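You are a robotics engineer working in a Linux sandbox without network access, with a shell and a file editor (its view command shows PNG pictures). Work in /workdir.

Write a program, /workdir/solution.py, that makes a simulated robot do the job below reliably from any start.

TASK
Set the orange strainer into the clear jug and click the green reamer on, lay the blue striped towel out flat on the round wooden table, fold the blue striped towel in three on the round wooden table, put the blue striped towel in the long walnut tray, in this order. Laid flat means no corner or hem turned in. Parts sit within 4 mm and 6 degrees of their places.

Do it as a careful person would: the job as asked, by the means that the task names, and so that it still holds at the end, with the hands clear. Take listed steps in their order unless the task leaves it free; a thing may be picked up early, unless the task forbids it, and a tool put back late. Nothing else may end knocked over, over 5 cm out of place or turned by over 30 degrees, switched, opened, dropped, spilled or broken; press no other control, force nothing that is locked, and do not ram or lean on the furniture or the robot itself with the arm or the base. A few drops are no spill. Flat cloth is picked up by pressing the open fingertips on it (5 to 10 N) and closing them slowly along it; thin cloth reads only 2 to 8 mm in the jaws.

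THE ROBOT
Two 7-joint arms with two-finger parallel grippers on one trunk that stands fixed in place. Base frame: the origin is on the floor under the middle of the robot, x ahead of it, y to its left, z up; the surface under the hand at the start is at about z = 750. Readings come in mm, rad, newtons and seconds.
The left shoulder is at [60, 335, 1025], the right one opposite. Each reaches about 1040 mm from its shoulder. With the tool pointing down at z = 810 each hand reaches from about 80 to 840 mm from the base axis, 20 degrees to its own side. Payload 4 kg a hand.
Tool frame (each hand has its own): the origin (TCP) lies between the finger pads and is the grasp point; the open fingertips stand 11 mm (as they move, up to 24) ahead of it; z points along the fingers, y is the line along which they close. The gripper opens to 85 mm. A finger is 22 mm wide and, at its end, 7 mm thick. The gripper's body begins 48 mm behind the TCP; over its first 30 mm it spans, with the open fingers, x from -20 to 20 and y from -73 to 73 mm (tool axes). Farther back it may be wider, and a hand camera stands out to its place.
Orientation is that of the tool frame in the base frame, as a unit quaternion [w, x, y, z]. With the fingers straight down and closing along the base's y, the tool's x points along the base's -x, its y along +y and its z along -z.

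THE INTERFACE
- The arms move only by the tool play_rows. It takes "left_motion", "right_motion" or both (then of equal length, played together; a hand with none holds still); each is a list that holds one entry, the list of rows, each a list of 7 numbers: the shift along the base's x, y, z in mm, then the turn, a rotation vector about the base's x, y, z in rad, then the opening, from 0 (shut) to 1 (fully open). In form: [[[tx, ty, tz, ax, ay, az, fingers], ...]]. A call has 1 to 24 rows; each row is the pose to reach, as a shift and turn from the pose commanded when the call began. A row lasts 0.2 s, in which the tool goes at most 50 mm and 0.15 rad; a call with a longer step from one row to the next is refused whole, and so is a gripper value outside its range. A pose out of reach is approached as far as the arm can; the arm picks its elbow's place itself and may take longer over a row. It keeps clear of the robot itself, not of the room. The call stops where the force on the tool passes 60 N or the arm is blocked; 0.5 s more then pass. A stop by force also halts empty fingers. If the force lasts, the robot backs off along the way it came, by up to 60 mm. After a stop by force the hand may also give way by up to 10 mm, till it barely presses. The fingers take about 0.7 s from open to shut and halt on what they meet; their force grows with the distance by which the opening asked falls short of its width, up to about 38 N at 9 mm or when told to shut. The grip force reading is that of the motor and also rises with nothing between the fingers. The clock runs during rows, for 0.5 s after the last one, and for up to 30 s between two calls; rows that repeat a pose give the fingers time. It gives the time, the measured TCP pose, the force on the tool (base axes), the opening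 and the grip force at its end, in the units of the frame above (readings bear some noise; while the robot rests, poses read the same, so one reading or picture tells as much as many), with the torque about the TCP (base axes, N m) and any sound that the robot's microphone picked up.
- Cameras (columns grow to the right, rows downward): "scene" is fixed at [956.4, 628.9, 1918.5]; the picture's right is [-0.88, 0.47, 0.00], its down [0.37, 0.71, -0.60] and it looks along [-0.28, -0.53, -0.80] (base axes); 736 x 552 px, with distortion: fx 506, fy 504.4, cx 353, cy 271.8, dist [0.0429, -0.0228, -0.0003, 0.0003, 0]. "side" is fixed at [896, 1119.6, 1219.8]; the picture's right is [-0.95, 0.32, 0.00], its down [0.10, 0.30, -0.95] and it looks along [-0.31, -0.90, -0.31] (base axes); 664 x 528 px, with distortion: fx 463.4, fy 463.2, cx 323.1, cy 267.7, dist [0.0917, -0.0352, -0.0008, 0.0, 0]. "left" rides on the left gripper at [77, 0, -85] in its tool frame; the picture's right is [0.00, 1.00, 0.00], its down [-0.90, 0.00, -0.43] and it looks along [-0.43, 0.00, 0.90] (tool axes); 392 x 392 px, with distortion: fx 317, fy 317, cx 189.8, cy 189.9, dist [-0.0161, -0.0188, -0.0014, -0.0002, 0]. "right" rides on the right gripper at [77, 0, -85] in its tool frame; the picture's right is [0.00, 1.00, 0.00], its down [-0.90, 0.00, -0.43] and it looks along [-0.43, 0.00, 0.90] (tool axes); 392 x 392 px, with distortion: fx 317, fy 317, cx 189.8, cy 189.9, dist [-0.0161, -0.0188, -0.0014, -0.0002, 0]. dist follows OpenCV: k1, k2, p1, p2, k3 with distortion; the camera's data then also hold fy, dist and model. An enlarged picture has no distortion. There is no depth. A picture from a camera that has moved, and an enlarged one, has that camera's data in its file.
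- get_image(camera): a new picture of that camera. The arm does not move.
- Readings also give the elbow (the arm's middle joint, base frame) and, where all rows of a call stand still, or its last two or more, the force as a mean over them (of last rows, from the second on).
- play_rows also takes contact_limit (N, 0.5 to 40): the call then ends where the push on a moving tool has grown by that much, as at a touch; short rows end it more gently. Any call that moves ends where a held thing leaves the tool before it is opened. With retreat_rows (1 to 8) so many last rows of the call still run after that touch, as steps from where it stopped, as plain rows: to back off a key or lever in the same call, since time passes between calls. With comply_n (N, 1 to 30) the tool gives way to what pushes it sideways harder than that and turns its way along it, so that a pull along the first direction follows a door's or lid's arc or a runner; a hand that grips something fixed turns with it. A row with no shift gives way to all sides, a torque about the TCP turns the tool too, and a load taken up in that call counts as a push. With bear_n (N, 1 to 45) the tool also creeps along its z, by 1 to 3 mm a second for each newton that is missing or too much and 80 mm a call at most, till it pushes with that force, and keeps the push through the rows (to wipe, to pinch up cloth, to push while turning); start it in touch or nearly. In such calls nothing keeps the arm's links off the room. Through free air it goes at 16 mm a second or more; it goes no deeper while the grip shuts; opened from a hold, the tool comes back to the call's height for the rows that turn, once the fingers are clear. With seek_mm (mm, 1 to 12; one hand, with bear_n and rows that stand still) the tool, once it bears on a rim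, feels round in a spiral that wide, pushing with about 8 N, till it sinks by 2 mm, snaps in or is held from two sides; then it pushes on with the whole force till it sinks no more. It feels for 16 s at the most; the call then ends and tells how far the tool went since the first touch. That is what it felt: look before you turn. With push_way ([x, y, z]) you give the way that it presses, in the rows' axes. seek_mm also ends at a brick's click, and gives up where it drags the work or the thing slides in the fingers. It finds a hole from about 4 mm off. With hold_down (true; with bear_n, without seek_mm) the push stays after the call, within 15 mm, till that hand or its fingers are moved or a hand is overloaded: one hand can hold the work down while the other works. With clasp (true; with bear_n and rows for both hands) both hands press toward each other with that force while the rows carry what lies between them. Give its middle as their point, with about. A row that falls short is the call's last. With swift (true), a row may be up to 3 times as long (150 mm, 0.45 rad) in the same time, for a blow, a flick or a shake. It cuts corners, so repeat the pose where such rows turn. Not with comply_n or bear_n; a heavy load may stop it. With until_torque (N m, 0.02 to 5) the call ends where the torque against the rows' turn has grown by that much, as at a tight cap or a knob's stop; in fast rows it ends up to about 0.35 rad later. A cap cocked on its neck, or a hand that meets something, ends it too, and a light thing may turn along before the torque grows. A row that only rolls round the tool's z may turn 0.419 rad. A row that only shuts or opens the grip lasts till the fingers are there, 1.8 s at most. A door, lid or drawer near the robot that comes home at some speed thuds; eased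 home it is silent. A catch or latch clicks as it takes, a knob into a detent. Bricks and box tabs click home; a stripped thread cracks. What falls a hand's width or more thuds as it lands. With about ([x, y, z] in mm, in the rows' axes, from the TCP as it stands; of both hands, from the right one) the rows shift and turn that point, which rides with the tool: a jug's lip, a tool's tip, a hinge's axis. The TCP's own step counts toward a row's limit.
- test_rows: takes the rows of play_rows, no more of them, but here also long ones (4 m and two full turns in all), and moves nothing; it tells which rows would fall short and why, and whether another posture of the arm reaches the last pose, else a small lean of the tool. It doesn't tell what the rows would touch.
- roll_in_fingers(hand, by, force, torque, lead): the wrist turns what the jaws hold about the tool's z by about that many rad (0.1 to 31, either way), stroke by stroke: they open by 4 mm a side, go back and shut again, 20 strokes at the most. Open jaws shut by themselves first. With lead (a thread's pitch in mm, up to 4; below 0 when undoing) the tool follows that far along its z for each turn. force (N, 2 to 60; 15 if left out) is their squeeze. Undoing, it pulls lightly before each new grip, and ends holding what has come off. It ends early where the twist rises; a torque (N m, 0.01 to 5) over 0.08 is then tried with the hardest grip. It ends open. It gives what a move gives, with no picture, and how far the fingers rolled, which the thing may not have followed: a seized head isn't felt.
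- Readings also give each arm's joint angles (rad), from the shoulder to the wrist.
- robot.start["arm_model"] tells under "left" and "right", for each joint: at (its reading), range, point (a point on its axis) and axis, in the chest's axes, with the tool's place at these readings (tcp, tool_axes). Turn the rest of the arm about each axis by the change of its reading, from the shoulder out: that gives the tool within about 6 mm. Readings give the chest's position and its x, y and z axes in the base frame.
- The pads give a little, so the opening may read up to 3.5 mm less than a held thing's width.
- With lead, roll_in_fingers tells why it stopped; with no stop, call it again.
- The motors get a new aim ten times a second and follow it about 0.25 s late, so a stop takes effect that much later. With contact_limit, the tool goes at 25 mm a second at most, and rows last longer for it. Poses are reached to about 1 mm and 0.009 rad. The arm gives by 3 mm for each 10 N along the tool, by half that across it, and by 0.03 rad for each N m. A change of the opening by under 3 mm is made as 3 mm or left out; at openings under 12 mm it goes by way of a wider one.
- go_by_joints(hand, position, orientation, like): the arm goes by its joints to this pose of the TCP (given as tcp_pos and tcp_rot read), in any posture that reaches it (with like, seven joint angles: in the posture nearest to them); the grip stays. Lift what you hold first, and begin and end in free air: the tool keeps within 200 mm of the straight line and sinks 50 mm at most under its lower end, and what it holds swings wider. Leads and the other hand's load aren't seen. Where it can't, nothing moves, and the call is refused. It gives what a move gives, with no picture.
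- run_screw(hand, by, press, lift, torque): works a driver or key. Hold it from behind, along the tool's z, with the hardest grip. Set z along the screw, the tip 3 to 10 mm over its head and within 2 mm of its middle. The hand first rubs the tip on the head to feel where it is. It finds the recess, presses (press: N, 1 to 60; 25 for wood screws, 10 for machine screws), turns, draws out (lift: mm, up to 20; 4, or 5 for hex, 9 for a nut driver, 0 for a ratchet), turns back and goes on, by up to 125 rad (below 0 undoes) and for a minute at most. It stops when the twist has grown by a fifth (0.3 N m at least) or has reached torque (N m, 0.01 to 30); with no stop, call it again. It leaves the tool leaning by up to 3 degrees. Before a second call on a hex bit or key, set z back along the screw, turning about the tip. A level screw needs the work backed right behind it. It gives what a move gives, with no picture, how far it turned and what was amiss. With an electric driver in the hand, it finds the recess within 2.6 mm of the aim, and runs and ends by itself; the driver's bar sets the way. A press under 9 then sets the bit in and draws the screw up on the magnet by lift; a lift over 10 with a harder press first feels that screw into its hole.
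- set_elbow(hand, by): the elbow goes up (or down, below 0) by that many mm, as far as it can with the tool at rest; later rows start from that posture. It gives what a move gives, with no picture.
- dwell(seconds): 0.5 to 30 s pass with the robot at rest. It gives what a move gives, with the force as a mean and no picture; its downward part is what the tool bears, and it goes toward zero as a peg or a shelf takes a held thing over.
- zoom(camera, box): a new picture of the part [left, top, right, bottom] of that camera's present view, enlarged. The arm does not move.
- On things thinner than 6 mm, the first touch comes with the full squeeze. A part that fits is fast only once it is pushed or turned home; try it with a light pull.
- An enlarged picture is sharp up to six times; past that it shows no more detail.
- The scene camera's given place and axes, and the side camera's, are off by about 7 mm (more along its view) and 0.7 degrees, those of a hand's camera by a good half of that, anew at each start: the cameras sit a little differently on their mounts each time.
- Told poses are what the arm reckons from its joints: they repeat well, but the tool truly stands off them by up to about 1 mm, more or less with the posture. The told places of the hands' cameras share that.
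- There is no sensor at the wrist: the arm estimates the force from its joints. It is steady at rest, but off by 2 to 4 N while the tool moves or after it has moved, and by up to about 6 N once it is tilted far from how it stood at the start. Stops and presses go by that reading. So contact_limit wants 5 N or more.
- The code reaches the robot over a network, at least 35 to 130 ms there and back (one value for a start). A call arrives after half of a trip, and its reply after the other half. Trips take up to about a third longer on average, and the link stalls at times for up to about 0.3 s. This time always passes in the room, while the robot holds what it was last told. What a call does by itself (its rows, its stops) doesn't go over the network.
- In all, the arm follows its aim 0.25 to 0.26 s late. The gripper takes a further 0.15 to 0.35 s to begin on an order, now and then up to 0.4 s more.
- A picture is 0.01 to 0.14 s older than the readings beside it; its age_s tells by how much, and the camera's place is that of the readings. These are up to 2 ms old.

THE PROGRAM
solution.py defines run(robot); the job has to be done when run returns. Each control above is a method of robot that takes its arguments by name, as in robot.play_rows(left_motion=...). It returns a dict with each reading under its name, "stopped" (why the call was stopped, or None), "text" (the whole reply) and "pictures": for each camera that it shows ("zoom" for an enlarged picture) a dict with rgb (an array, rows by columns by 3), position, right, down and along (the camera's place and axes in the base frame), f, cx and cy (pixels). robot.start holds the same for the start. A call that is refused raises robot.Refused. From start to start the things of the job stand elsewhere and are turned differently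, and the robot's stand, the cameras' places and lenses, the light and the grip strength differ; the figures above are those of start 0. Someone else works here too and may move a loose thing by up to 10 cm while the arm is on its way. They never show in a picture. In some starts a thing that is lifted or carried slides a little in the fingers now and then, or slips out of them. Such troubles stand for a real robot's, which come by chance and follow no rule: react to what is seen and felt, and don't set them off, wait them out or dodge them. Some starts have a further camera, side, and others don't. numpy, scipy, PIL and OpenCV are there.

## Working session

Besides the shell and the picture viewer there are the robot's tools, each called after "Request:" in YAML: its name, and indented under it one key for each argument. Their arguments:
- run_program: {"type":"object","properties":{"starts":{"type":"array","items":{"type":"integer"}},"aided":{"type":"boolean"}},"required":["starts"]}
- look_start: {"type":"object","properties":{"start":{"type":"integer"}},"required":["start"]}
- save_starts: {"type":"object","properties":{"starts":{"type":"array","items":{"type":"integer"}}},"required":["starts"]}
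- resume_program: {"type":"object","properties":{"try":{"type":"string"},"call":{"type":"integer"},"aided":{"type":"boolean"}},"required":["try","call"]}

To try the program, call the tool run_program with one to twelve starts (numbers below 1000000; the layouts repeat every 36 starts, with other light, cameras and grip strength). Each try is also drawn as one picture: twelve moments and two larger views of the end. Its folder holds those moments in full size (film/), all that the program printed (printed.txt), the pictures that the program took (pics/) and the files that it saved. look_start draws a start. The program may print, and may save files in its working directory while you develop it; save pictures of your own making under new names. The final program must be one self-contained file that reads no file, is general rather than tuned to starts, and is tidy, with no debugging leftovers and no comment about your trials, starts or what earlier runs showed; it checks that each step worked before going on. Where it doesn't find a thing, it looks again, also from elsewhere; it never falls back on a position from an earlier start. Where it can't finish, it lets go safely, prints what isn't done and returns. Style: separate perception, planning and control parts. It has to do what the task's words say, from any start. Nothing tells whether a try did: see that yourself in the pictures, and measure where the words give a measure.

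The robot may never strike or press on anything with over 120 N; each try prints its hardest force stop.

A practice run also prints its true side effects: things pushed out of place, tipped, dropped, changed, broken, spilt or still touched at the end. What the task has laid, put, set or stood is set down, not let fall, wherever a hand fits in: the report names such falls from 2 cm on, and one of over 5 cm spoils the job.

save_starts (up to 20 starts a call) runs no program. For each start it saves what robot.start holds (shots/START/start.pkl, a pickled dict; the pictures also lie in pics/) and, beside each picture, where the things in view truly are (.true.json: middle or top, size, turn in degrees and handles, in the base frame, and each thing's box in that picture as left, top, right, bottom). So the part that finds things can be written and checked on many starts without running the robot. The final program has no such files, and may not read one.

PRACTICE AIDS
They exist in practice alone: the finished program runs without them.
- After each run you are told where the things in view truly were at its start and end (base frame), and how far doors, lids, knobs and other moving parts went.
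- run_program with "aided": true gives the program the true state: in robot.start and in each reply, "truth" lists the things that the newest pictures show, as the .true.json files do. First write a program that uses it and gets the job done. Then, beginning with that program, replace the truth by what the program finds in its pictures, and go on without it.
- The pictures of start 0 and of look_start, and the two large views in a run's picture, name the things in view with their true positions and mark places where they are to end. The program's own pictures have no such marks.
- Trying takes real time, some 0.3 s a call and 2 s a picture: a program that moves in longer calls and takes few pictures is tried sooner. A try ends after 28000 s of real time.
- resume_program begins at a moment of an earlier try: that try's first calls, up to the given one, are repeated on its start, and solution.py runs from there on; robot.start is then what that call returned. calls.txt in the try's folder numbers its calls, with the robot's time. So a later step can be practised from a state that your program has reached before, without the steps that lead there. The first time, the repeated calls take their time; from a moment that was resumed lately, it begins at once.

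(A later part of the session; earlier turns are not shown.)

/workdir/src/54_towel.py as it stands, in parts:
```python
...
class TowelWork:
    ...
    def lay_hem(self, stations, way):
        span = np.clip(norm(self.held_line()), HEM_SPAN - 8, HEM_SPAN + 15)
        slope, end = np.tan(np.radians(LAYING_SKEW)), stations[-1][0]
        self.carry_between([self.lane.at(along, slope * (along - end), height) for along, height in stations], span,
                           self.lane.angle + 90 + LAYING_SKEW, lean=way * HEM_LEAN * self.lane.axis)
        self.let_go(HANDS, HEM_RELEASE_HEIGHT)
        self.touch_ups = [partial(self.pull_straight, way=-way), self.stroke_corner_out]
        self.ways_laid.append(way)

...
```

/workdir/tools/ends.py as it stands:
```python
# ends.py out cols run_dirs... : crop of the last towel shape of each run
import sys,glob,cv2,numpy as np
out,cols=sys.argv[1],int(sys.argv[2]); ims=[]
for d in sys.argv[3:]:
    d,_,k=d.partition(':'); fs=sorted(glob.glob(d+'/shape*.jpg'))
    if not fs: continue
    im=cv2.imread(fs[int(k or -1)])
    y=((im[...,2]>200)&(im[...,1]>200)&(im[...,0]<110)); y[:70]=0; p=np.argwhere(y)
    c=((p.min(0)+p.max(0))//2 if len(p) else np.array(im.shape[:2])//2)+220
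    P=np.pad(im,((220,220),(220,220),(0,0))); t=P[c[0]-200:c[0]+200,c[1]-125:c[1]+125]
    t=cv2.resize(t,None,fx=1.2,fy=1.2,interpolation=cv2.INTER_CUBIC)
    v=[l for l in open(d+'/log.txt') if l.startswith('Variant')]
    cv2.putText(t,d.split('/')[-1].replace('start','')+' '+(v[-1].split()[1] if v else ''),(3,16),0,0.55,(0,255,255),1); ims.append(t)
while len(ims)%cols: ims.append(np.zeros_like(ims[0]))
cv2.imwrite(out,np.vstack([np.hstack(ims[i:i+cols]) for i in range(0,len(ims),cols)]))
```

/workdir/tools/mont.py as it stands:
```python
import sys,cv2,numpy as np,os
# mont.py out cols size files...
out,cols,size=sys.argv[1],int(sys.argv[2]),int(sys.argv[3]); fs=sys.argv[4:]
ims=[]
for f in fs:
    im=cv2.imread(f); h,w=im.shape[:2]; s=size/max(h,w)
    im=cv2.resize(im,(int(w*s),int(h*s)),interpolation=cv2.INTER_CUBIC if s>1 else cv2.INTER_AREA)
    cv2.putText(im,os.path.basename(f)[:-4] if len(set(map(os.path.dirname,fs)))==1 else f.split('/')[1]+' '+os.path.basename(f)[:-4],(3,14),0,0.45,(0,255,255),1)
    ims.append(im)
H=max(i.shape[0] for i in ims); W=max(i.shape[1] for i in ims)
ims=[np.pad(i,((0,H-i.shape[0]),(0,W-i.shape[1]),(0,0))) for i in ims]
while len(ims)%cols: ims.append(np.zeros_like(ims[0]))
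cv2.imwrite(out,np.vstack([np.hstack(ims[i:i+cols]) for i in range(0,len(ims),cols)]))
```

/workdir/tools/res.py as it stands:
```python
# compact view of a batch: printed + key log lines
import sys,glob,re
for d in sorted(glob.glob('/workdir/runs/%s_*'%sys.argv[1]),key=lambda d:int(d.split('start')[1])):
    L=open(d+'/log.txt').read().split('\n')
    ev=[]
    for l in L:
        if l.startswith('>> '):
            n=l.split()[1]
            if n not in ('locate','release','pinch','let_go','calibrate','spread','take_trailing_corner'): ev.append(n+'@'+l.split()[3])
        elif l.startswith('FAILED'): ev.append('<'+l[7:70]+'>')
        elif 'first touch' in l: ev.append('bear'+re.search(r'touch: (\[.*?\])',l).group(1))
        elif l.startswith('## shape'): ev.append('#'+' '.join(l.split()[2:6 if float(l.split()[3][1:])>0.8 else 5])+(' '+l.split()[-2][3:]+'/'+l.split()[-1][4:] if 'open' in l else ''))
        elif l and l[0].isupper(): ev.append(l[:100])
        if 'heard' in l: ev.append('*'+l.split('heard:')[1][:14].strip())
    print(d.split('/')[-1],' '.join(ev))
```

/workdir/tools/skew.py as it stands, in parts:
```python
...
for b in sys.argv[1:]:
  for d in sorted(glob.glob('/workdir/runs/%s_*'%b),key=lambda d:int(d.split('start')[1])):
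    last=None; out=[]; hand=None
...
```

Request:
run_program:
  starts: [0,1,2,3,4,5,7,12,13,16,24,29]
  aided: true

```text
start 0: the program ran to its end; ended at 238 s after 100 calls; force stops 0; side effects: none; picture: runs/061_start0/film.png
truly, at the start (base frame, mm): press jug middle [566.0, -41.0, 784.0], turned -90.0 degrees; press strainer middle [651.0, -41.0, 767.0], turned -90.0 degrees; reamer middle [606.0, 44.0, 776.0], turned -90.0 degrees; blue striped towel middle [536.0, -268.0, 770.0], its own corners [[426.0, -225.0, 756.0], [435.0, -333.0, 753.0], [564.0, -295.0, 780.0], [633.0, -205.0, 751.0]], 24% lying open; round wooden table top [783.0, -281.0, 750.0], turned -90.0 degrees; long walnut tray inside top [671.0, -556.0, 755.0], turned -90.0 degrees; press tray middle [606.0, -1.0, 756.0], turned -90.0 degrees
truly, at the end (base frame, mm): press jug middle [566.0, -41.0, 784.0], turned -90.0 degrees; press strainer middle [651.0, -41.0, 767.0], turned -90.0 degrees; reamer middle [606.0, 44.0, 776.0], turned -90.0 degrees; blue striped towel middle [694.0, -560.0, 759.0], its own corners [[837.0, -487.0, 756.0], [549.0, -481.0, 756.0], [550.0, -633.0, 761.0], [825.0, -632.0, 764.0]], 34% lying open; round wooden table top [783.0, -281.0, 750.0], turned -90.0 degrees; long walnut tray inside top [671.0, -556.0, 755.0], turned -90.0 degrees; long walnut tray middle [671.0, -556.0, 762.0], turned -90.0 degrees

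start 1: the program ran to its end; ended at 364 s after 144 calls; force stops 0; side effects: none; picture: runs/061_start1/film.png
truly, at the start (base frame, mm): press jug middle [516.0, 59.0, 784.0], turned -90.0 degrees; press strainer middle [601.0, 59.0, 767.0], turned -90.0 degrees; reamer middle [556.0, 144.0, 776.0], turned -90.0 degrees; blue striped towel middle [486.0, -168.0, 770.0], its own corners [[376.0, -125.0, 756.0], [385.0, -233.0, 753.0], [514.0, -195.0, 780.0], [583.0, -105.0, 751.0]], 24% lying open; round wooden table top [733.0, -181.0, 750.0], turned -90.0 degrees; long walnut tray inside top [621.0, -456.0, 755.0], turned -90.0 degrees; press tray middle [556.0, 99.0, 756.0], turned -90.0 degrees; long walnut tray middle [621.0, -456.0, 762.0], turned -90.0 degrees
truly, at the end (base frame, mm): press jug middle [516.0, 59.0, 784.0], turned -90.0 degrees; press strainer middle [601.0, 59.0, 767.0], turned -90.0 degrees; reamer middle [556.0, 144.0, 776.0], turned -90.0 degrees; blue striped towel middle [414.0, -183.0, 754.0], its own corners [[343.0, -44.0, 751.0], [367.0, -334.0, 751.0], [496.0, -311.0, 760.0], [461.0, -25.0, 758.0]], 35% lying open; round wooden table top [733.0, -181.0, 750.0], turned -90.0 degrees; long walnut tray inside top [621.0, -456.0, 755.0], turned -90.0 degrees; press tray middle [556.0, 99.0, 756.0], turned -90.0 degrees

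start 2: the program ran to its end; ended at 347 s after 142 calls; force stops 0; side effects: none; picture: runs/061_start2/film.png
truly, at the start (base frame, mm): press jug middle [616.0, -41.0, 784.0], turned -90.0 degrees; press strainer middle [701.0, -41.0, 767.0], turned -90.0 degrees; reamer middle [656.0, 44.0, 776.0], turned -90.0 degrees; blue striped towel middle [586.0, -268.0, 770.0], its own corners [[476.0, -225.0, 756.0], [485.0, -333.0, 753.0], [614.0, -295.0, 780.0], [683.0, -205.0, 751.0]], 24% lying open; round wooden table top [833.0, -281.0, 750.0], turned -90.0 degrees; long walnut tray inside top [721.0, -556.0, 755.0], turned -90.0 degrees; press tray middle [656.0, -1.0, 756.0], turned -90.0 degrees
truly, at the end (base frame, mm): press jug middle [616.0, -41.0, 784.0], turned -90.0 degrees; press strainer middle [701.0, -41.0, 767.0], turned -90.0 degrees; reamer middle [656.0, 44.0, 776.0], turned -90.0 degrees; blue striped towel middle [738.0, -561.0, 759.0], its own corners [[885.0, -503.0, 756.0], [592.0, -495.0, 756.0], [596.0, -646.0, 757.0], [874.0, -627.0, 771.0]], 33% lying open; round wooden table top [833.0, -281.0, 750.0], turned -90.0 degrees; long walnut tray inside top [721.0, -556.0, 755.0], turned -90.0 degrees; long walnut tray middle [721.0, -556.0, 762.0], turned -90.0 degrees

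start 3: the program ran to its end; ended at 267 s after 108 calls; force stops 0; side effects: none; picture: runs/061_start3/film.png
truly, at the start (base frame, mm): press jug middle [616.0, -91.0, 784.0], turned -90.0 degrees; press strainer middle [701.0, -91.0, 767.0], turned -90.0 degrees; reamer middle [656.0, -6.0, 776.0], turned -90.0 degrees; blue striped towel middle [586.0, -318.0, 770.0], its own corners [[476.0, -275.0, 756.0], [485.0, -383.0, 753.0], [614.0, -345.0, 780.0], [683.0, -255.0, 751.0]], 24% lying open; round wooden table top [833.0, -331.0, 750.0], turned -90.0 degrees; long walnut tray inside top [721.0, -606.0, 755.0], turned -90.0 degrees; press tray middle [656.0, -51.0, 756.0], turned -90.0 degrees
truly, at the end (base frame, mm): press jug middle [616.0, -91.0, 784.0], turned -90.0 degrees; press strainer middle [701.0, -91.0, 767.0], turned -90.0 degrees; reamer middle [656.0, -6.0, 776.0], turned -90.0 degrees; blue striped towel middle [738.0, -606.0, 758.0], its own corners [[885.0, -525.0, 756.0], [589.0, -540.0, 758.0], [594.0, -693.0, 756.0], [883.0, -680.0, 759.0]], 36% lying open; round wooden table top [833.0, -331.0, 750.0], turned -90.0 degrees; long walnut tray inside top [721.0, -606.0, 755.0], turned -90.0 degrees; long walnut tray middle [721.0, -606.0, 762.0], turned -90.0 degrees

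start 4: the program ran to its end; ended at 315 s after 128 calls; force stops 0; side effects: none; picture: runs/061_start4/film.png
truly, at the start (base frame, mm): press jug middle [666.0, 9.0, 784.0], turned -90.0 degrees; press strainer middle [751.0, 9.0, 767.0], turned -90.0 degrees; reamer middle [706.0, 94.0, 776.0], turned -90.0 degrees; blue striped towel middle [636.0, -218.0, 770.0], its own corners [[526.0, -175.0, 756.0], [535.0, -283.0, 753.0], [664.0, -245.0, 780.0], [733.0, -155.0, 751.0]], 24% lying open; round wooden table top [883.0, -231.0, 750.0], turned -90.0 degrees; long walnut tray inside top [771.0, -506.0, 755.0], turned -90.0 degrees; press tray middle [706.0, 49.0, 756.0], turned -90.0 degrees
truly, at the end (base frame, mm): press jug middle [666.0, 9.0, 784.0], turned -90.0 degrees; press strainer middle [751.0, 9.0, 767.0], turned -90.0 degrees; reamer middle [706.0, 94.0, 776.0], turned -90.0 degrees; blue striped towel middle [777.0, -495.0, 759.0], its own corners [[925.0, -424.0, 756.0], [632.0, -450.0, 758.0], [627.0, -587.0, 756.0], [915.0, -586.0, 756.0]], 39% lying open; round wooden table top [883.0, -231.0, 750.0], turned -90.0 degrees; long walnut tray inside top [771.0, -506.0, 755.0], turned -90.0 degrees; long walnut tray middle [771.0, -506.0, 762.0], turned -90.0 degrees

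start 5: the program ran to its end; ended at 262 s after 111 calls; force stops 0; side effects: none; picture: runs/061_start5/film.png
truly, at the start (base frame, mm): press jug middle [616.0, -91.0, 784.0], turned -90.0 degrees; press strainer middle [701.0, -91.0, 767.0], turned -90.0 degrees; reamer middle [656.0, -6.0, 776.0], turned -90.0 degrees; blue striped towel middle [586.0, -318.0, 770.0], its own corners [[476.0, -275.0, 756.0], [485.0, -383.0, 753.0], [614.0, -345.0, 780.0], [683.0, -255.0, 751.0]], 24% lying open; round wooden table top [833.0, -331.0, 750.0], turned -90.0 degrees; long walnut tray inside top [721.0, -606.0, 755.0], turned -90.0 degrees
truly, at the end (base frame, mm): press jug middle [616.0, -91.0, 784.0], turned -90.0 degrees; press strainer middle [701.0, -91.0, 767.0], turned -90.0 degrees; reamer middle [656.0, -6.0, 776.0], turned -90.0 degrees; blue striped towel middle [731.0, -610.0, 759.0], its own corners [[882.0, -539.0, 756.0], [585.0, -531.0, 758.0], [587.0, -685.0, 759.0], [862.0, -681.0, 762.0]], 35% lying open; round wooden table top [833.0, -331.0, 750.0], turned -90.0 degrees; long walnut tray inside top [721.0, -606.0, 755.0], turned -90.0 degrees; long walnut tray middle [721.0, -606.0, 762.0], turned -90.0 degrees

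start 7: the program ran to its end; ended at 266 s after 115 calls; force stops 0; side effects: none; picture: runs/061_start7/film.png
truly, at the start (base frame, mm): press jug middle [566.0, 9.0, 784.0], turned -90.0 degrees; press strainer middle [651.0, 9.0, 767.0], turned -90.0 degrees; reamer middle [606.0, 94.0, 776.0], turned -90.0 degrees; blue striped towel middle [536.0, -218.0, 770.0], its own corners [[426.0, -175.0, 756.0], [435.0, -283.0, 753.0], [564.0, -245.0, 780.0], [633.0, -155.0, 751.0]], 24% lying open; round wooden table top [783.0, -231.0, 750.0], turned -90.0 degrees; long walnut tray inside top [671.0, -506.0, 755.0], turned -90.0 degrees; press tray middle [606.0, 49.0, 756.0], turned -90.0 degrees
truly, at the end (base frame, mm): press jug middle [566.0, 9.0, 784.0], turned -90.0 degrees; press strainer middle [651.0, 9.0, 767.0], turned -90.0 degrees; reamer middle [606.0, 94.0, 776.0], turned -90.0 degrees; blue striped towel middle [686.0, -505.0, 759.0], its own corners [[826.0, -419.0, 756.0], [530.0, -432.0, 756.0], [546.0, -581.0, 774.0], [834.0, -578.0, 756.0]], 37% lying open; round wooden table top [783.0, -231.0, 750.0], turned -90.0 degrees; long walnut tray inside top [671.0, -506.0, 755.0], turned -90.0 degrees; long walnut tray middle [671.0, -506.0, 762.0], turned -90.0 degrees

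start 12: the program ran to its end; ended at 385 s after 148 calls; force stops 0; side effects: none; picture: runs/061_start12/film.png
truly, at the start (base frame, mm): press jug middle [616.0, -141.0, 784.0], turned -90.0 degrees; press strainer middle [701.0, -141.0, 767.0], turned -90.0 degrees; reamer middle [656.0, -56.0, 776.0], turned -90.0 degrees; blue striped towel middle [586.0, -368.0, 770.0], its own corners [[476.0, -325.0, 756.0], [485.0, -433.0, 753.0], [614.0, -395.0, 780.0], [683.0, -305.0, 751.0]], 24% lying open; round wooden table top [833.0, -381.0, 750.0], turned -90.0 degrees; long walnut tray inside top [721.0, -656.0, 755.0], turned -90.0 degrees; press tray middle [656.0, -101.0, 756.0], turned -90.0 degrees
truly, at the end (base frame, mm): press jug middle [616.0, -141.0, 784.0], turned -90.0 degrees; press strainer middle [701.0, -141.0, 767.0], turned -90.0 degrees; reamer middle [656.0, -56.0, 776.0], turned -90.0 degrees; blue striped towel middle [584.0, -365.0, 752.0], its own corners [[371.0, -232.0, 754.0], [381.0, -511.0, 751.0], [811.0, -506.0, 751.0], [784.0, -230.0, 751.0]], 95% lying open; round wooden table top [833.0, -381.0, 750.0], turned -90.0 degrees; long walnut tray inside top [721.0, -656.0, 755.0], turned -90.0 degrees; checked napkin middle [348.0, 536.0, 619.0], its own corners [[449.0, 600.0, 601.0], [445.0, 515.0, 601.0], [367.0, 398.0, 601.0], [273.0, 579.0, 605.0]], 29% lying open

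start 13: the program ran to its end; ended at 345 s after 137 calls; force stops 0; side effects: none; picture: runs/061_start13/film.png
truly, at the start (base frame, mm): press jug middle [666.0, 9.0, 784.0], turned -90.0 degrees; press strainer middle [751.0, 9.0, 767.0], turned -90.0 degrees; reamer middle [706.0, 94.0, 776.0], turned -90.0 degrees; blue striped towel middle [636.0, -218.0, 770.0], its own corners [[526.0, -175.0, 756.0], [535.0, -283.0, 753.0], [664.0, -245.0, 780.0], [733.0, -155.0, 751.0]], 24% lying open; round wooden table top [883.0, -231.0, 750.0], turned -90.0 degrees; long walnut tray inside top [771.0, -506.0, 755.0], turned -90.0 degrees
truly, at the end (base frame, mm): press jug middle [666.0, 9.0, 784.0], turned -90.0 degrees; press strainer middle [751.0, 9.0, 767.0], turned -90.0 degrees; reamer middle [706.0, 94.0, 776.0], turned -90.0 degrees; blue striped towel middle [689.0, -243.0, 751.0], its own corners [[461.0, -108.0, 751.0], [474.0, -397.0, 756.0], [915.0, -368.0, 751.0], [889.0, -105.0, 751.0]], 99% lying open; round wooden table top [883.0, -231.0, 750.0], turned -90.0 degrees; long walnut tray inside top [771.0, -506.0, 755.0], turned -90.0 degrees

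start 16: the program ran to its end; ended at 238 s after 103 calls; force stops 0; side effects: none; picture: runs/061_start16/film.png
truly, at the start (base frame, mm): press jug middle [616.0, -141.0, 784.0], turned -90.0 degrees; press strainer middle [701.0, -141.0, 767.0], turned -90.0 degrees; reamer middle [656.0, -56.0, 776.0], turned -90.0 degrees; blue striped towel middle [586.0, -368.0, 770.0], its own corners [[476.0, -325.0, 756.0], [485.0, -433.0, 753.0], [614.0, -395.0, 780.0], [683.0, -305.0, 751.0]], 24% lying open; round wooden table top [833.0, -381.0, 750.0], turned -90.0 degrees; long walnut tray inside top [721.0, -656.0, 755.0], turned -90.0 degrees; press tray middle [656.0, -101.0, 756.0], turned -90.0 degrees
truly, at the end (base frame, mm): press jug middle [616.0, -141.0, 784.0], turned -90.0 degrees; press strainer middle [701.0, -141.0, 767.0], turned -90.0 degrees; reamer middle [656.0, -56.0, 776.0], turned -90.0 degrees; blue striped towel middle [728.0, -656.0, 759.0], its own corners [[873.0, -580.0, 756.0], [578.0, -609.0, 756.0], [587.0, -733.0, 760.0], [785.0, -649.0, 774.0]], 36% lying open; round wooden table top [833.0, -381.0, 750.0], turned -90.0 degrees; long walnut tray inside top [721.0, -656.0, 755.0], turned -90.0 degrees; long walnut tray middle [721.0, -656.0, 762.0], turned -90.0 degrees; checked napkin middle [348.0, 536.0, 619.0], its own corners [[449.0, 600.0, 601.0], [445.0, 515.0, 601.0], [367.0, 398.0, 601.0], [273.0, 579.0, 605.0]], 29% lying open

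start 24: the program ran to its end; ended at 269 s after 109 calls; force stops 0; side effects: none; picture: runs/061_start24/film.png
truly, at the start (base frame, mm): press jug middle [666.0, 59.0, 784.0], turned -90.0 degrees; press strainer middle [751.0, 59.0, 767.0], turned -90.0 degrees; reamer middle [706.0, 144.0, 776.0], turned -90.0 degrees; blue striped towel middle [636.0, -168.0, 770.0], its own corners [[526.0, -125.0, 756.0], [535.0, -233.0, 753.0], [664.0, -195.0, 780.0], [733.0, -105.0, 751.0]], 24% lying open; round wooden table top [883.0, -181.0, 750.0], turned -90.0 degrees; long walnut tray inside top [771.0, -456.0, 755.0], turned -90.0 degrees; press tray middle [706.0, 99.0, 756.0], turned -90.0 degrees
truly, at the end (base frame, mm): press jug middle [666.0, 59.0, 784.0], turned -90.0 degrees; press strainer middle [751.0, 59.0, 767.0], turned -90.0 degrees; reamer middle [706.0, 144.0, 776.0], turned -90.0 degrees; blue striped towel middle [786.0, -450.0, 760.0], its own corners [[942.0, -393.0, 756.0], [645.0, -400.0, 756.0], [626.0, -513.0, 761.0], [826.0, -508.0, 770.0]], 35% lying open; round wooden table top [883.0, -181.0, 750.0], turned -90.0 degrees; long walnut tray inside top [771.0, -456.0, 755.0], turned -90.0 degrees; long walnut tray middle [771.0, -456.0, 762.0], turned -90.0 degrees

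start 29: the program ran to its end; ended at 338 s after 134 calls; force stops 0; side effects: none; picture: runs/061_start29/film.png
truly, at the start (base frame, mm): press jug middle [516.0, 9.0, 784.0], turned -90.0 degrees; press strainer middle [601.0, 9.0, 767.0], turned -90.0 degrees; reamer middle [556.0, 94.0, 776.0], turned -90.0 degrees; blue striped towel middle [486.0, -218.0, 770.0], its own corners [[376.0, -175.0, 756.0], [385.0, -283.0, 753.0], [514.0, -245.0, 780.0], [583.0, -155.0, 751.0]], 24% lying open; round wooden table top [733.0, -231.0, 750.0], turned -90.0 degrees; long walnut tray inside top [621.0, -506.0, 755.0], turned -90.0 degrees; press tray middle [556.0, 49.0, 756.0], turned -90.0 degrees; long walnut tray middle [621.0, -506.0, 762.0], turned -90.0 degrees
truly, at the end (base frame, mm): press jug middle [516.0, 9.0, 784.0], turned -90.0 degrees; press strainer middle [601.0, 9.0, 767.0], turned -90.0 degrees; reamer middle [556.0, 94.0, 776.0], turned -90.0 degrees; blue striped towel middle [536.0, -229.0, 751.0], its own corners [[319.0, -80.0, 751.0], [315.0, -371.0, 753.0], [755.0, -376.0, 751.0], [744.0, -101.0, 751.0]], 100% lying open; round wooden table top [733.0, -231.0, 750.0], turned -90.0 degrees; long walnut tray inside top [621.0, -506.0, 755.0], turned -90.0 degrees
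```

```bash
cd /workdir; python3 tools/res.py 061 | sed 's/take_hem@[0-9]* //g; s/pull_straight/pull/g; s/stroke_corner_out/stroke/g; s/#1 A0.2[^#]*#2 [^ ]* [^ ]* [^ ]* //' | cut -c1-900; python3 tools/mont.py view/m.png 6 260 $(for s in 0 2 3 4 5 7 16 24; do echo runs/061_start$s/before.jpg runs/061_start$s/after.jpg; done)
```

```text
061_start0 Variant f560s10 lay_inward@40 #3 A0.967 448x297 q441x293/7/73 761/0.99 fold@52 #4 A0.352 162x303 768/0.37 stow@66 stow@66 #5 A0.315 160x292 786/0.33 Pat #6 A0.334 157x300 785/0.34 STOP DONE 2 237.6
061_start1 Variant f560s0 lay_inward@44 #3 A0.926 435x303 q412x294/17/53 780/0.94 pull@55 #4 A0.977 451x300 q442x295/13/48 758/1.00 stroke@64 #5 A0.980 449x302 q442x296/13/51 758/1.00 lay_inward@79 #6 A0.966 448x301 q433x296/29/50 770/0.99 pull@92 #7 A0.981 450x302 q441x296/12/47 760/0.99 stroke@102 #8 A0.983 451x302 q440x297/13/50 760/1.00 lay_outward@117 #9 A0.971 446x302 q439x297/9/73 766/0.99 fold@128 #10 A0.335 152x315 769/0.35 STOP DONE 1 363.4
061_start2 Variant f560s0 lay_inward@40 #3 A0.903 423x299 q411x293/14/68 784/0.92 pull@50 #4 A0.906 420x299 q412x292/13/65 784/0.93 stroke@59 lay_outward@68 #5 A0.950 442x299 q429x295/16/40 762/0.97 pull@79 #6 A0.969 446x300 q439x294/11/0 760/0.99 #7 A0.974 448x300 q441x295/10/59 760/0.99 fold@92 #8 A0.329 159x304 771/0.35 stow@109 stow@109 #9 A0.312 159x299 787/0.32 Pat #10 A0.328 158x299 778/0.33 STOP DONE 2 347.1
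061_start3 Variant f500s10 lay_inward@39 #3 A0.955 443x298 q437x293/18/67 770/0.98 pull@49 #4 A0.964 447x297 q440x293/11/71 765/0.98 fold@57 #5 A0.333 157x304 781/0.36 stow@73 stow@73 #6 A0.325 160x293 781/0.36 Pat #7 A0.336 160x293 774/0.36 STOP DONE 2 266.5
061_start4 Variant f560s10 lay_inward@41 #3 A0.867 414x297 q395x291/15/57 771/0.90 lay_outward@58 #4 A0.945 443x297 q428x292/16/50 763/0.98 pull@69 #5 A0.959 447x296 q439x292/11/58 761/0.99 fold@77 #6 A0.347 173x312 772/0.37 stow@92 stow@92 #7 A0.365 176x298 783/0.39 Pat #8 A0.369 176x300 775/0.39 STOP DONE 2 314.7
061_start5 Variant f500s10 lay_inward@42 #3 A0.968 445x302 q434x295/10/68 766/0.98 pull@52 #4 A0.981 451x299 q443x295/6/74 758/1.00 fold@60 #5 A0.349 161x302 766/0.36 stow@76 stow@76 #6 A0.317 157x294 787/0.34 Pat #7 A0.333 157x298 785/0.35 STOP DONE 2 261.7
061_start7 Variant f500s10 lay_inward@41 #3 A0.963 448x298 q439x293/22/46 773/0.98 #4 A0.960 450x299 q440x290/24/0 773/0.98 pull@56 #5 A0.968 449x298 q440x293/10/66 760/0.99 fold@64 #6 A0.352 165x302 772/0.36 stow@80 stow@80 #7 A0.341 168x296 786/0.36 Pat #8 A0.347 167x298 783/0.37 STOP DONE 2 266.4
061_start12 Variant f560s0 lay_inward@41 #3 A0.934 440x300 q418x297/15/48 774/0.95 pull@51 #4 A0.974 448x299 q444x295/14/50 763/1.00 stroke@61 #5 A0.977 447x302 q444x294/12/50 762/1.00 lay_inward@76 #6 A0.964 448x300 q442x296/22/53 765/0.98 pull@87 #7 A0.976 449x299 q443x295/13/50 760/1.00 stroke@97 #8 A0.982 450x302 q440x296/13/50 762/1.00 lay_outward@111 #9 A0.910 426x300 q410x296/14/49 780/0.93 pull@122 #10 A0.917 427x300 q415x297/13/48 780/0.94 stroke@131 lay_inward@137 #11 A0.939 433x301 q427x296/15/47 767/0.95 STOP DONE 0 384.6
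061_start13 Variant f560s0 #1 A0.197 236x195 817/0.24 loosen@17 #2 A0.548 447x213 803/0.56 lay_inward@40 #3 A0.964 444x300 q439x296/21/44 764/0.98 pull@51 #4 A0.977 449x301 q440x295/17/47 759/1.00 stroke@59 #5 A0.983 448x302 q444x297/12/51 759/1.00 lay_inward@75 #6 A0.964 446x301 q431x296/21/47 765/0.98 pull@86 #7 A0.982 450x300 q443x296/13/52 760/0.99 stroke@94 #8 A0.985 449x302 q444x296/12/52 760/1.00 lay_outward@112 #9 A0.946 447x299 q430x295/22/75 768/0.96 pull@124 #10 A0.969 451x299 q441x296/18/44 760/0.99 #11 A0.963 449x299 q440x290/14/45 760/0.99 STOP DONE 0 344.5
061_start16 Variant f560s10 lay_inward@42 #3 A0.975 447x300 q444x294/10/70 770/0.98 fold@52 #4 A0.329 151x310 781/0.34 stow@67 stow@67 #5 A0.341 160x305 784/0.35 Pat #6 A0.345 159x306 784/0.36 STOP DONE 2 237.3
061_start24 Variant f560s10 lay_inward@40 #3 A0.956 444x298 q433x293/7/70 762/0.99 pull@51 #4 A0.965 449x297 q440x292/7/62 762/1.00 fold@59 #5 A0.323 149x319 785/0.35 stow@75 stow@75 #6 A0.313 160x307 807/0.33 Pat #7 A0.328 159x314 785/0.35 STOP DONE 2 268.8
061_start29 Variant f500s10 lay_inward@41 #3 A0.913 438x293 q420x288/19/51 781/0.96 pull@52 #4 A0.941 442x292 q437x289/14/50 760/0.99 stroke@60 #5 A0.943 441x296 q435x288/13/53 760/1.00 lay_outward@74 #6 A0.934 438x295 q429x288/18/59 765/0.98 pull@85 #7 A0.946 440x295 q436x290/15/48 760/0.99 stroke@94 #8 A0.947 440x297 q435x290/15/49 760/0.99 #9 A0.952 440x299 q437x291/14/45 760/0.99 lay_inward@115 #10 A0.927 437x298 q418x291/24/45 766/0.97 pull@126 #11 A0.947 444x295 q434x292/15/57 760/1.00 STOP DONE 0 337.4
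```

View /workdir/view/m.png

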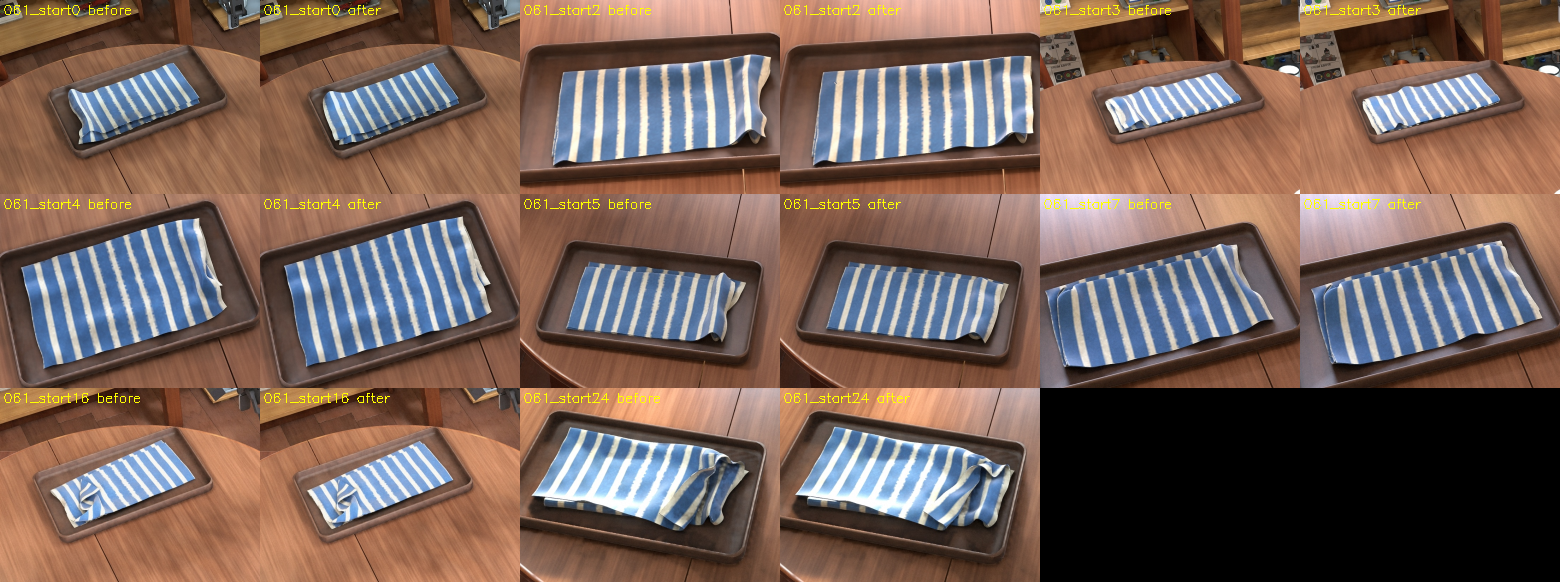

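```bash
cd /workdir && python3 tools/ends.py view/e.jpg 6 runs/061_start16:3 runs/061_start16:4 runs/061_start24:4 runs/061_start24:5 runs/061_start3:4 runs/061_start1:9 runs/061_start13:7 runs/061_start13:8 runs/061_start13:9 runs/061_start12:7 runs/061_start12:8 runs/061_start12:10; for s in 16 24 3 0; do awk '/>> fold/{c++} c==1' runs/061_start$s/log.txt | grep "## shape" | head -1 | grep -o "T\[\[.*"; awk '/>> stow/{c++} c>=1' runs/061_start$s/log.txt | sed -n 7,13p | cut -c1-120; done
```

```text
T[[357, -234, 751], [389, -521, 751], [518, -520, 756], [473, -236, 755]] top781 open0.34
     71  177.4 n1 | r [ 434.9 -250.2  773.1] F[ 0.5 -2.9  8.6] w46.4 g3 s-4 J9,36
     72  179.6 n1 | r [ 436.  -250.8  776. ] F[-0.9 -3.4 15.6] w20.0 g2 s-4 J8,36
     73  180.4 n1 | r [ 435.  -249.9  776.1] F[ 0.8 -1.4  3.5] w19.2 g1 s-4 J8,36
     74  182.7 n1 | r [ 433.5 -248.3  776.6] F[-0.4  0.6  4.3] w4.4 g30 s-5 J8,36
     75  183.9 n3 | r [ 433.1 -249.6  799.5] F[ 0.9 -1.3 -1.9] w4.0 g31 s-5 J7,32
     76  187.0 n11 | r [ 441.4 -341.4 1096.8] F[ 0.2  0.4 -2. ] w4.0 g31 s-2 J-8,10
     77  190.7 n13 | r [ 644.6 -619.1 1127. ] F[ 0.5 -0.5 -1.3] w4.0 g30 s2 J-25,39
T[[459, -22, 751], [476, -305, 751], [605, -328, 759], [607, -35, 751]] top785 open0.35
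     79  211.7 n1 | r [540.7 -44.5 773.7] F[ 0.  -0.4 12.5] w47.6 g3 s-1 J32,51
     80  213.4 n1 | r [541.  -45.  776.6] F[-1.4 -3.8 16.3] w21.2 g2 s-1 J31,50
     81  214.3 n1 | r [539.7 -44.4 776.7] F[-0.4 -2.1 10.4] w20.8 g2 s-1 J31,50
     82  216.1 n1 | r [539.5 -43.7 777.1] F[ 0.1 -1.8  7.1] w5.2 g18 s-1 J31,50
     83  217.3 n3 | r [537.  -43.5 797.3] F[-1.7  2.3 -1. ] w5.2 g18 s-1 J31,48
     84  220.4 n11 | r [ 539.2 -140.3 1095.7] F[-0.6  1.  -0.6] w5.2 g18 s-1 J22,29
     85  224.0 n13 | r [ 701.1 -444.2 1128.7] F[1.1 2.3 0.9] w4.8 g18 s2 J-9,41
T[[388, -178, 754], [404, -463, 752], [550, -474, 751], [546, -179, 751]] top781 open0.36
     77  203.9 n1 | r [ 471.7 -208.4  773.5] F[-2.3 -1.1 15.2] w47.6 g5 s-3 J14,39
     78  204.6 n1 | r [ 471.7 -208.1  773.7] F[-1.4 -1.2  9.7] w46.8 g3 s-3 J14,39
     79  206.8 n1 | r [ 472.2 -207.3  776. ] F[-0.5  0.  14. ] w22.4 g1 s-3 J13,39
     80  207.5 n1 | r [ 471.7 -207.4  776.3] F[0.8 1.1 5.2] w22.0 g0 s-4 J13,39
     81  213.1 n1 | r [ 470.5 -208.5  776.5] F[-0.8 -0.2  5.6] w5.6 g4 s-4 J13,39
     82  214.2 n3 | r [ 469.6 -207.8  798.4] F[ 0.4  0.1 -3. ] w5.2 g3 s-4 J13,36
     83  217.2 n11 | r [ 473.3 -296.9 1093. ] F[-0.4  1.2 -2.8] w5.2 g4 s-2 J1,14
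T[[307, -122, 751], [319, -415, 751], [472, -412, 752], [461, -119, 751]] top768 open0.37
     70  178.8 n1 | r [ 384.4 -152.3  772.5] F[-0.4 -4.8 10.9] w47.7 g4 s-5 J25,36
     71  180.4 n1 | r [ 384.5 -151.9  775.5] F[ 0.4 -5.7 16. ] w22.4 g4 s-5 J25,35
     72  181.2 n1 | r [ 384.  -151.8  775.8] F[ 1.1 -3.4  5.1] w22.1 g2 s-5 J24,35
     73  186.7 n1 | r [ 383.4 -150.7  775.8] F[-0.5 -2.3  6.1] w6.4 g15 s-5 J24,35
     74  188.0 n3 | r [ 382.9 -150.6  798. ] F[-0.6 -0.3 -2.1] w6.1 g14 s-6 J23,32
     75  191.1 n11 | r [ 386.6 -239.2 1096.2] F[-0.1  0.6 -3.1] w6.1 g14 s-1 J7,4
     76  194.8 n14 | r [ 617.5 -536.8 1130.6] F[ 0.5  0.5 -1.8] w6.1 g13 s3 J-18,32
```

View /workdir/view/e.jpg

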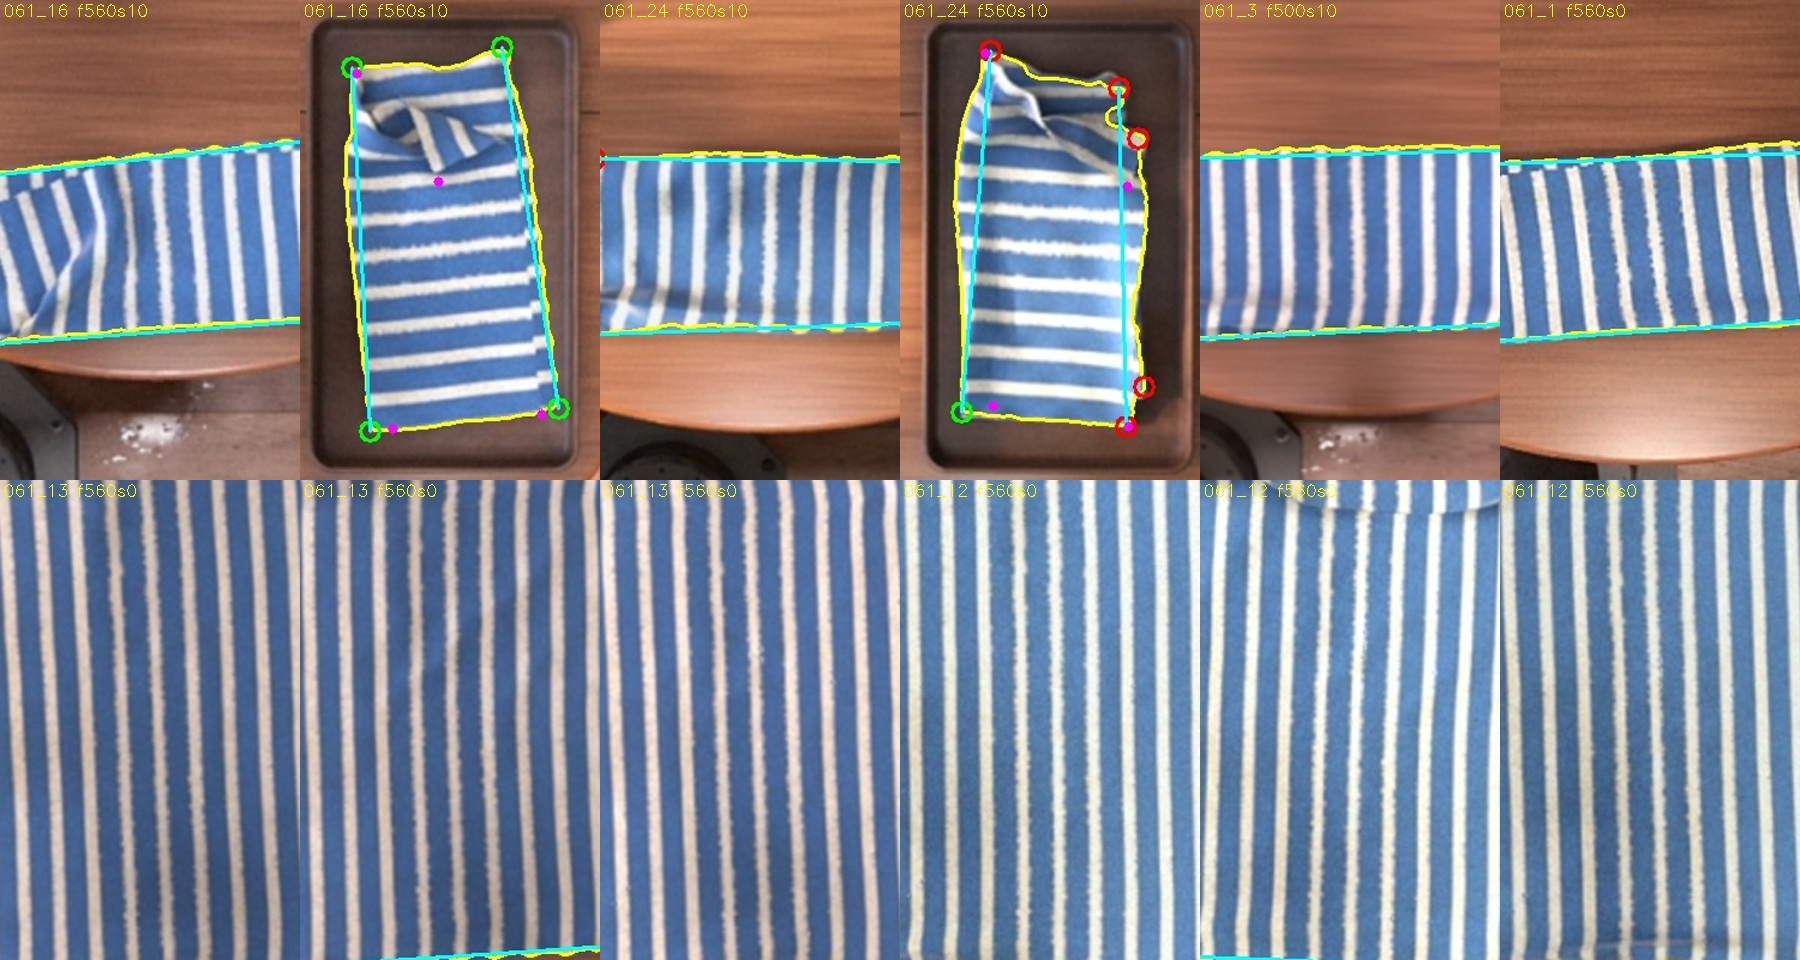

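```bash
cd /workdir && cat > tools/crops.py <<'EOF'
# crops.py cols height run_dir:shapeNo ... : whole towel crops -> view/e.jpg
import sys,glob,cv2,numpy as np
cols,H=int(sys.argv[1]),int(sys.argv[2]); ims=[]
for d in sys.argv[3:]:
    d,_,k=d.partition(':'); d='/workdir/runs/'+d.replace('_','_start'); fs=sorted(glob.glob(d+'/shape*.jpg'))
    if not fs: continue
    for k in (k or '0').split(','):
        k=int(k); f=fs[k-1]; im=cv2.imread(f)
        y=((im[...,2]>200)&(im[...,1]>200)&(im[...,0]<110)); y[:70]=0; p=np.argwhere(y)
        lo,hi=(p.min(0),p.max(0)) if len(p) else (np.zeros(2,int),np.array(im.shape[:2])); c=(lo+hi)//2+400; r=int(max(hi-lo)/2+22)
        t=cv2.resize(np.pad(im,((400,400),(400,400),(0,0)))[c[0]-r:c[0]+r,c[1]-r:c[1]+r],(H,H),interpolation=cv2.INTER_AREA)
        cv2.putText(t,d.split('/')[-1].replace('start','')+' #'+f[-6:-4],(3,14),0,0.5,(0,255,255),1); ims.append(t)
while len(ims)%cols: ims.append(np.zeros_like(ims[0]))
cv2.imwrite('/workdir/view/e.jpg',np.vstack([np.hstack(ims[i:i+cols]) for i in range(0,len(ims),cols)]))
EOF
python3 tools/crops.py 5 330 061_16:3,4 061_24:4,5 061_1:10 061_13:8,9,10 061_12:8,9 061_12:10,11 061_29:5,6,7; awk '/>> fold/{c++} c==1' runs/061_start16/log.txt | head -19 | cut -c1-200
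```

```text
>> fold call 52 t128
>> pinch call 52 t128
     53  135.2 n23 | l [ 645.  -224.5  803.7] F[ 0.5  0.  -0.4] w45.2 g0 s13 J41,73 | r [ 673.1 -486.7  802.1] F[ 0.9 -0.7 -0.5] w46.4 g0 s9 J-9,57
     54  137.6 n9 | l [ 645.4 -225.   773.8] F[-1.   0.6  2.5] w45.6 g1 s13 J40,74 | r [ 674.  -487.5  772.6] F[-0.9  0.4  6.5] w46.8 g1 s9 J-9,59
     55  138.4 n1 | l [ 645.5 -225.1  773.7] F[-2.4  1.7  5.5] w45.6 g1 s13 J40,74
     56  140.9 n1 | l [ 646.  -226.8  776.3] F[-1.3 -1.2  6.7] w13.2 g0 s14 J40,74 | r [ 674.6 -486.4  775.3] F[-0.9  1.   7.3] w8.8 g2 s9 J-9,59
     57  141.8 n1 | l [ 646.  -226.9  776.3] F[-1.2 -1.3  5.1] w13.2 g0 s13 J41,74 | r [ 674.4 -486.4  775.3] F[-0.2  0.7  4.8] w8.8 g2 s9 J-9,59
     58  147.4 n1 | l [ 645.7 -227.5  776. ] F[ 0.6 -1.9  4.2] w2.4 g31 s13 J41,75 | r [ 674.5 -486.   775.2] F[0.  0.5 4.1] w2.4 g15 s9 J-9,59
     59  148.6 n3 | l [ 645.1 -225.4  796.9] F[-0.2 -1.7 -0.9] w2.4 g30 s13 J41,73 | r [ 672.8 -484.7  796.3] F[-0.9  2.5 -0.6] w2.4 g15 s9 J-9,58
     60  154.4 n22 | l [ 372.1 -251.9  802.9] F[ 0.7 -2.7 -2. ] w2.4 g31 s14 J54,54 | r [ 397.2 -510.9  802.6] F[ 0.4  2.9 -0.9] w2.4 g16 s5 J-20,32
>> let_go call 60 t154
     61  155.4 n2 | l [ 371.6 -252.4  790.2] F[-0.3 -2.  -2.1] w2.4 g31 s14 J54,55 | r [ 396.2 -510.9  787.3] F[0.3 1.7 0.1] w2.4 g15 s5 J-21,34
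     62  158.1 n5 | l [ 372.2 -251.2  788.2] F[-0.4  1.2 -2. ] w61.6 g0 s14 J54,55 | r [ 397.4 -512.1  787. ] F[ 1.  -0.8  0.1] w62.0 g0 s5 J-21,34
     63  159.3 n3 | l [ 368.9 -244.5  848.3] F[-0.2 -0.5 -1.7] w61.6 g0 s14 J54,50 | r [ 397.5 -511.7  846.4] F[-0.2 -0.5 -1.5] w62.0 g0 s5 J-20,27
     64  165.4 n23 | l [ 491.9  444.8 1024.2] F[ 1.2  0.3 -0.9] w82.8 g0 s-8 J-1,20 | r [ 406.  -378.1 1200.6] F[0.7 0.6 0.3] w84.8 g0 s-0 J-10,-13
     66  167.9 n8 | r [ 289.  -410.2 1191.5] F[ 0.9  0.1 -0.2] w84.8 g0 s-39 J-3,-30
## shape 4 A0.329 151x310 q139x305/9/61 h[305, 305] cut 0 [([381, -531], 1, 1), ([530, -514], -1, 1), ([497, -210], 1, 1), ([359, -229], -1, 1)] T[[357, -234, 751], [389, -521, 751], [518, -520, 756],
>> stow call 67 t168
>> stow call 67 t168
```

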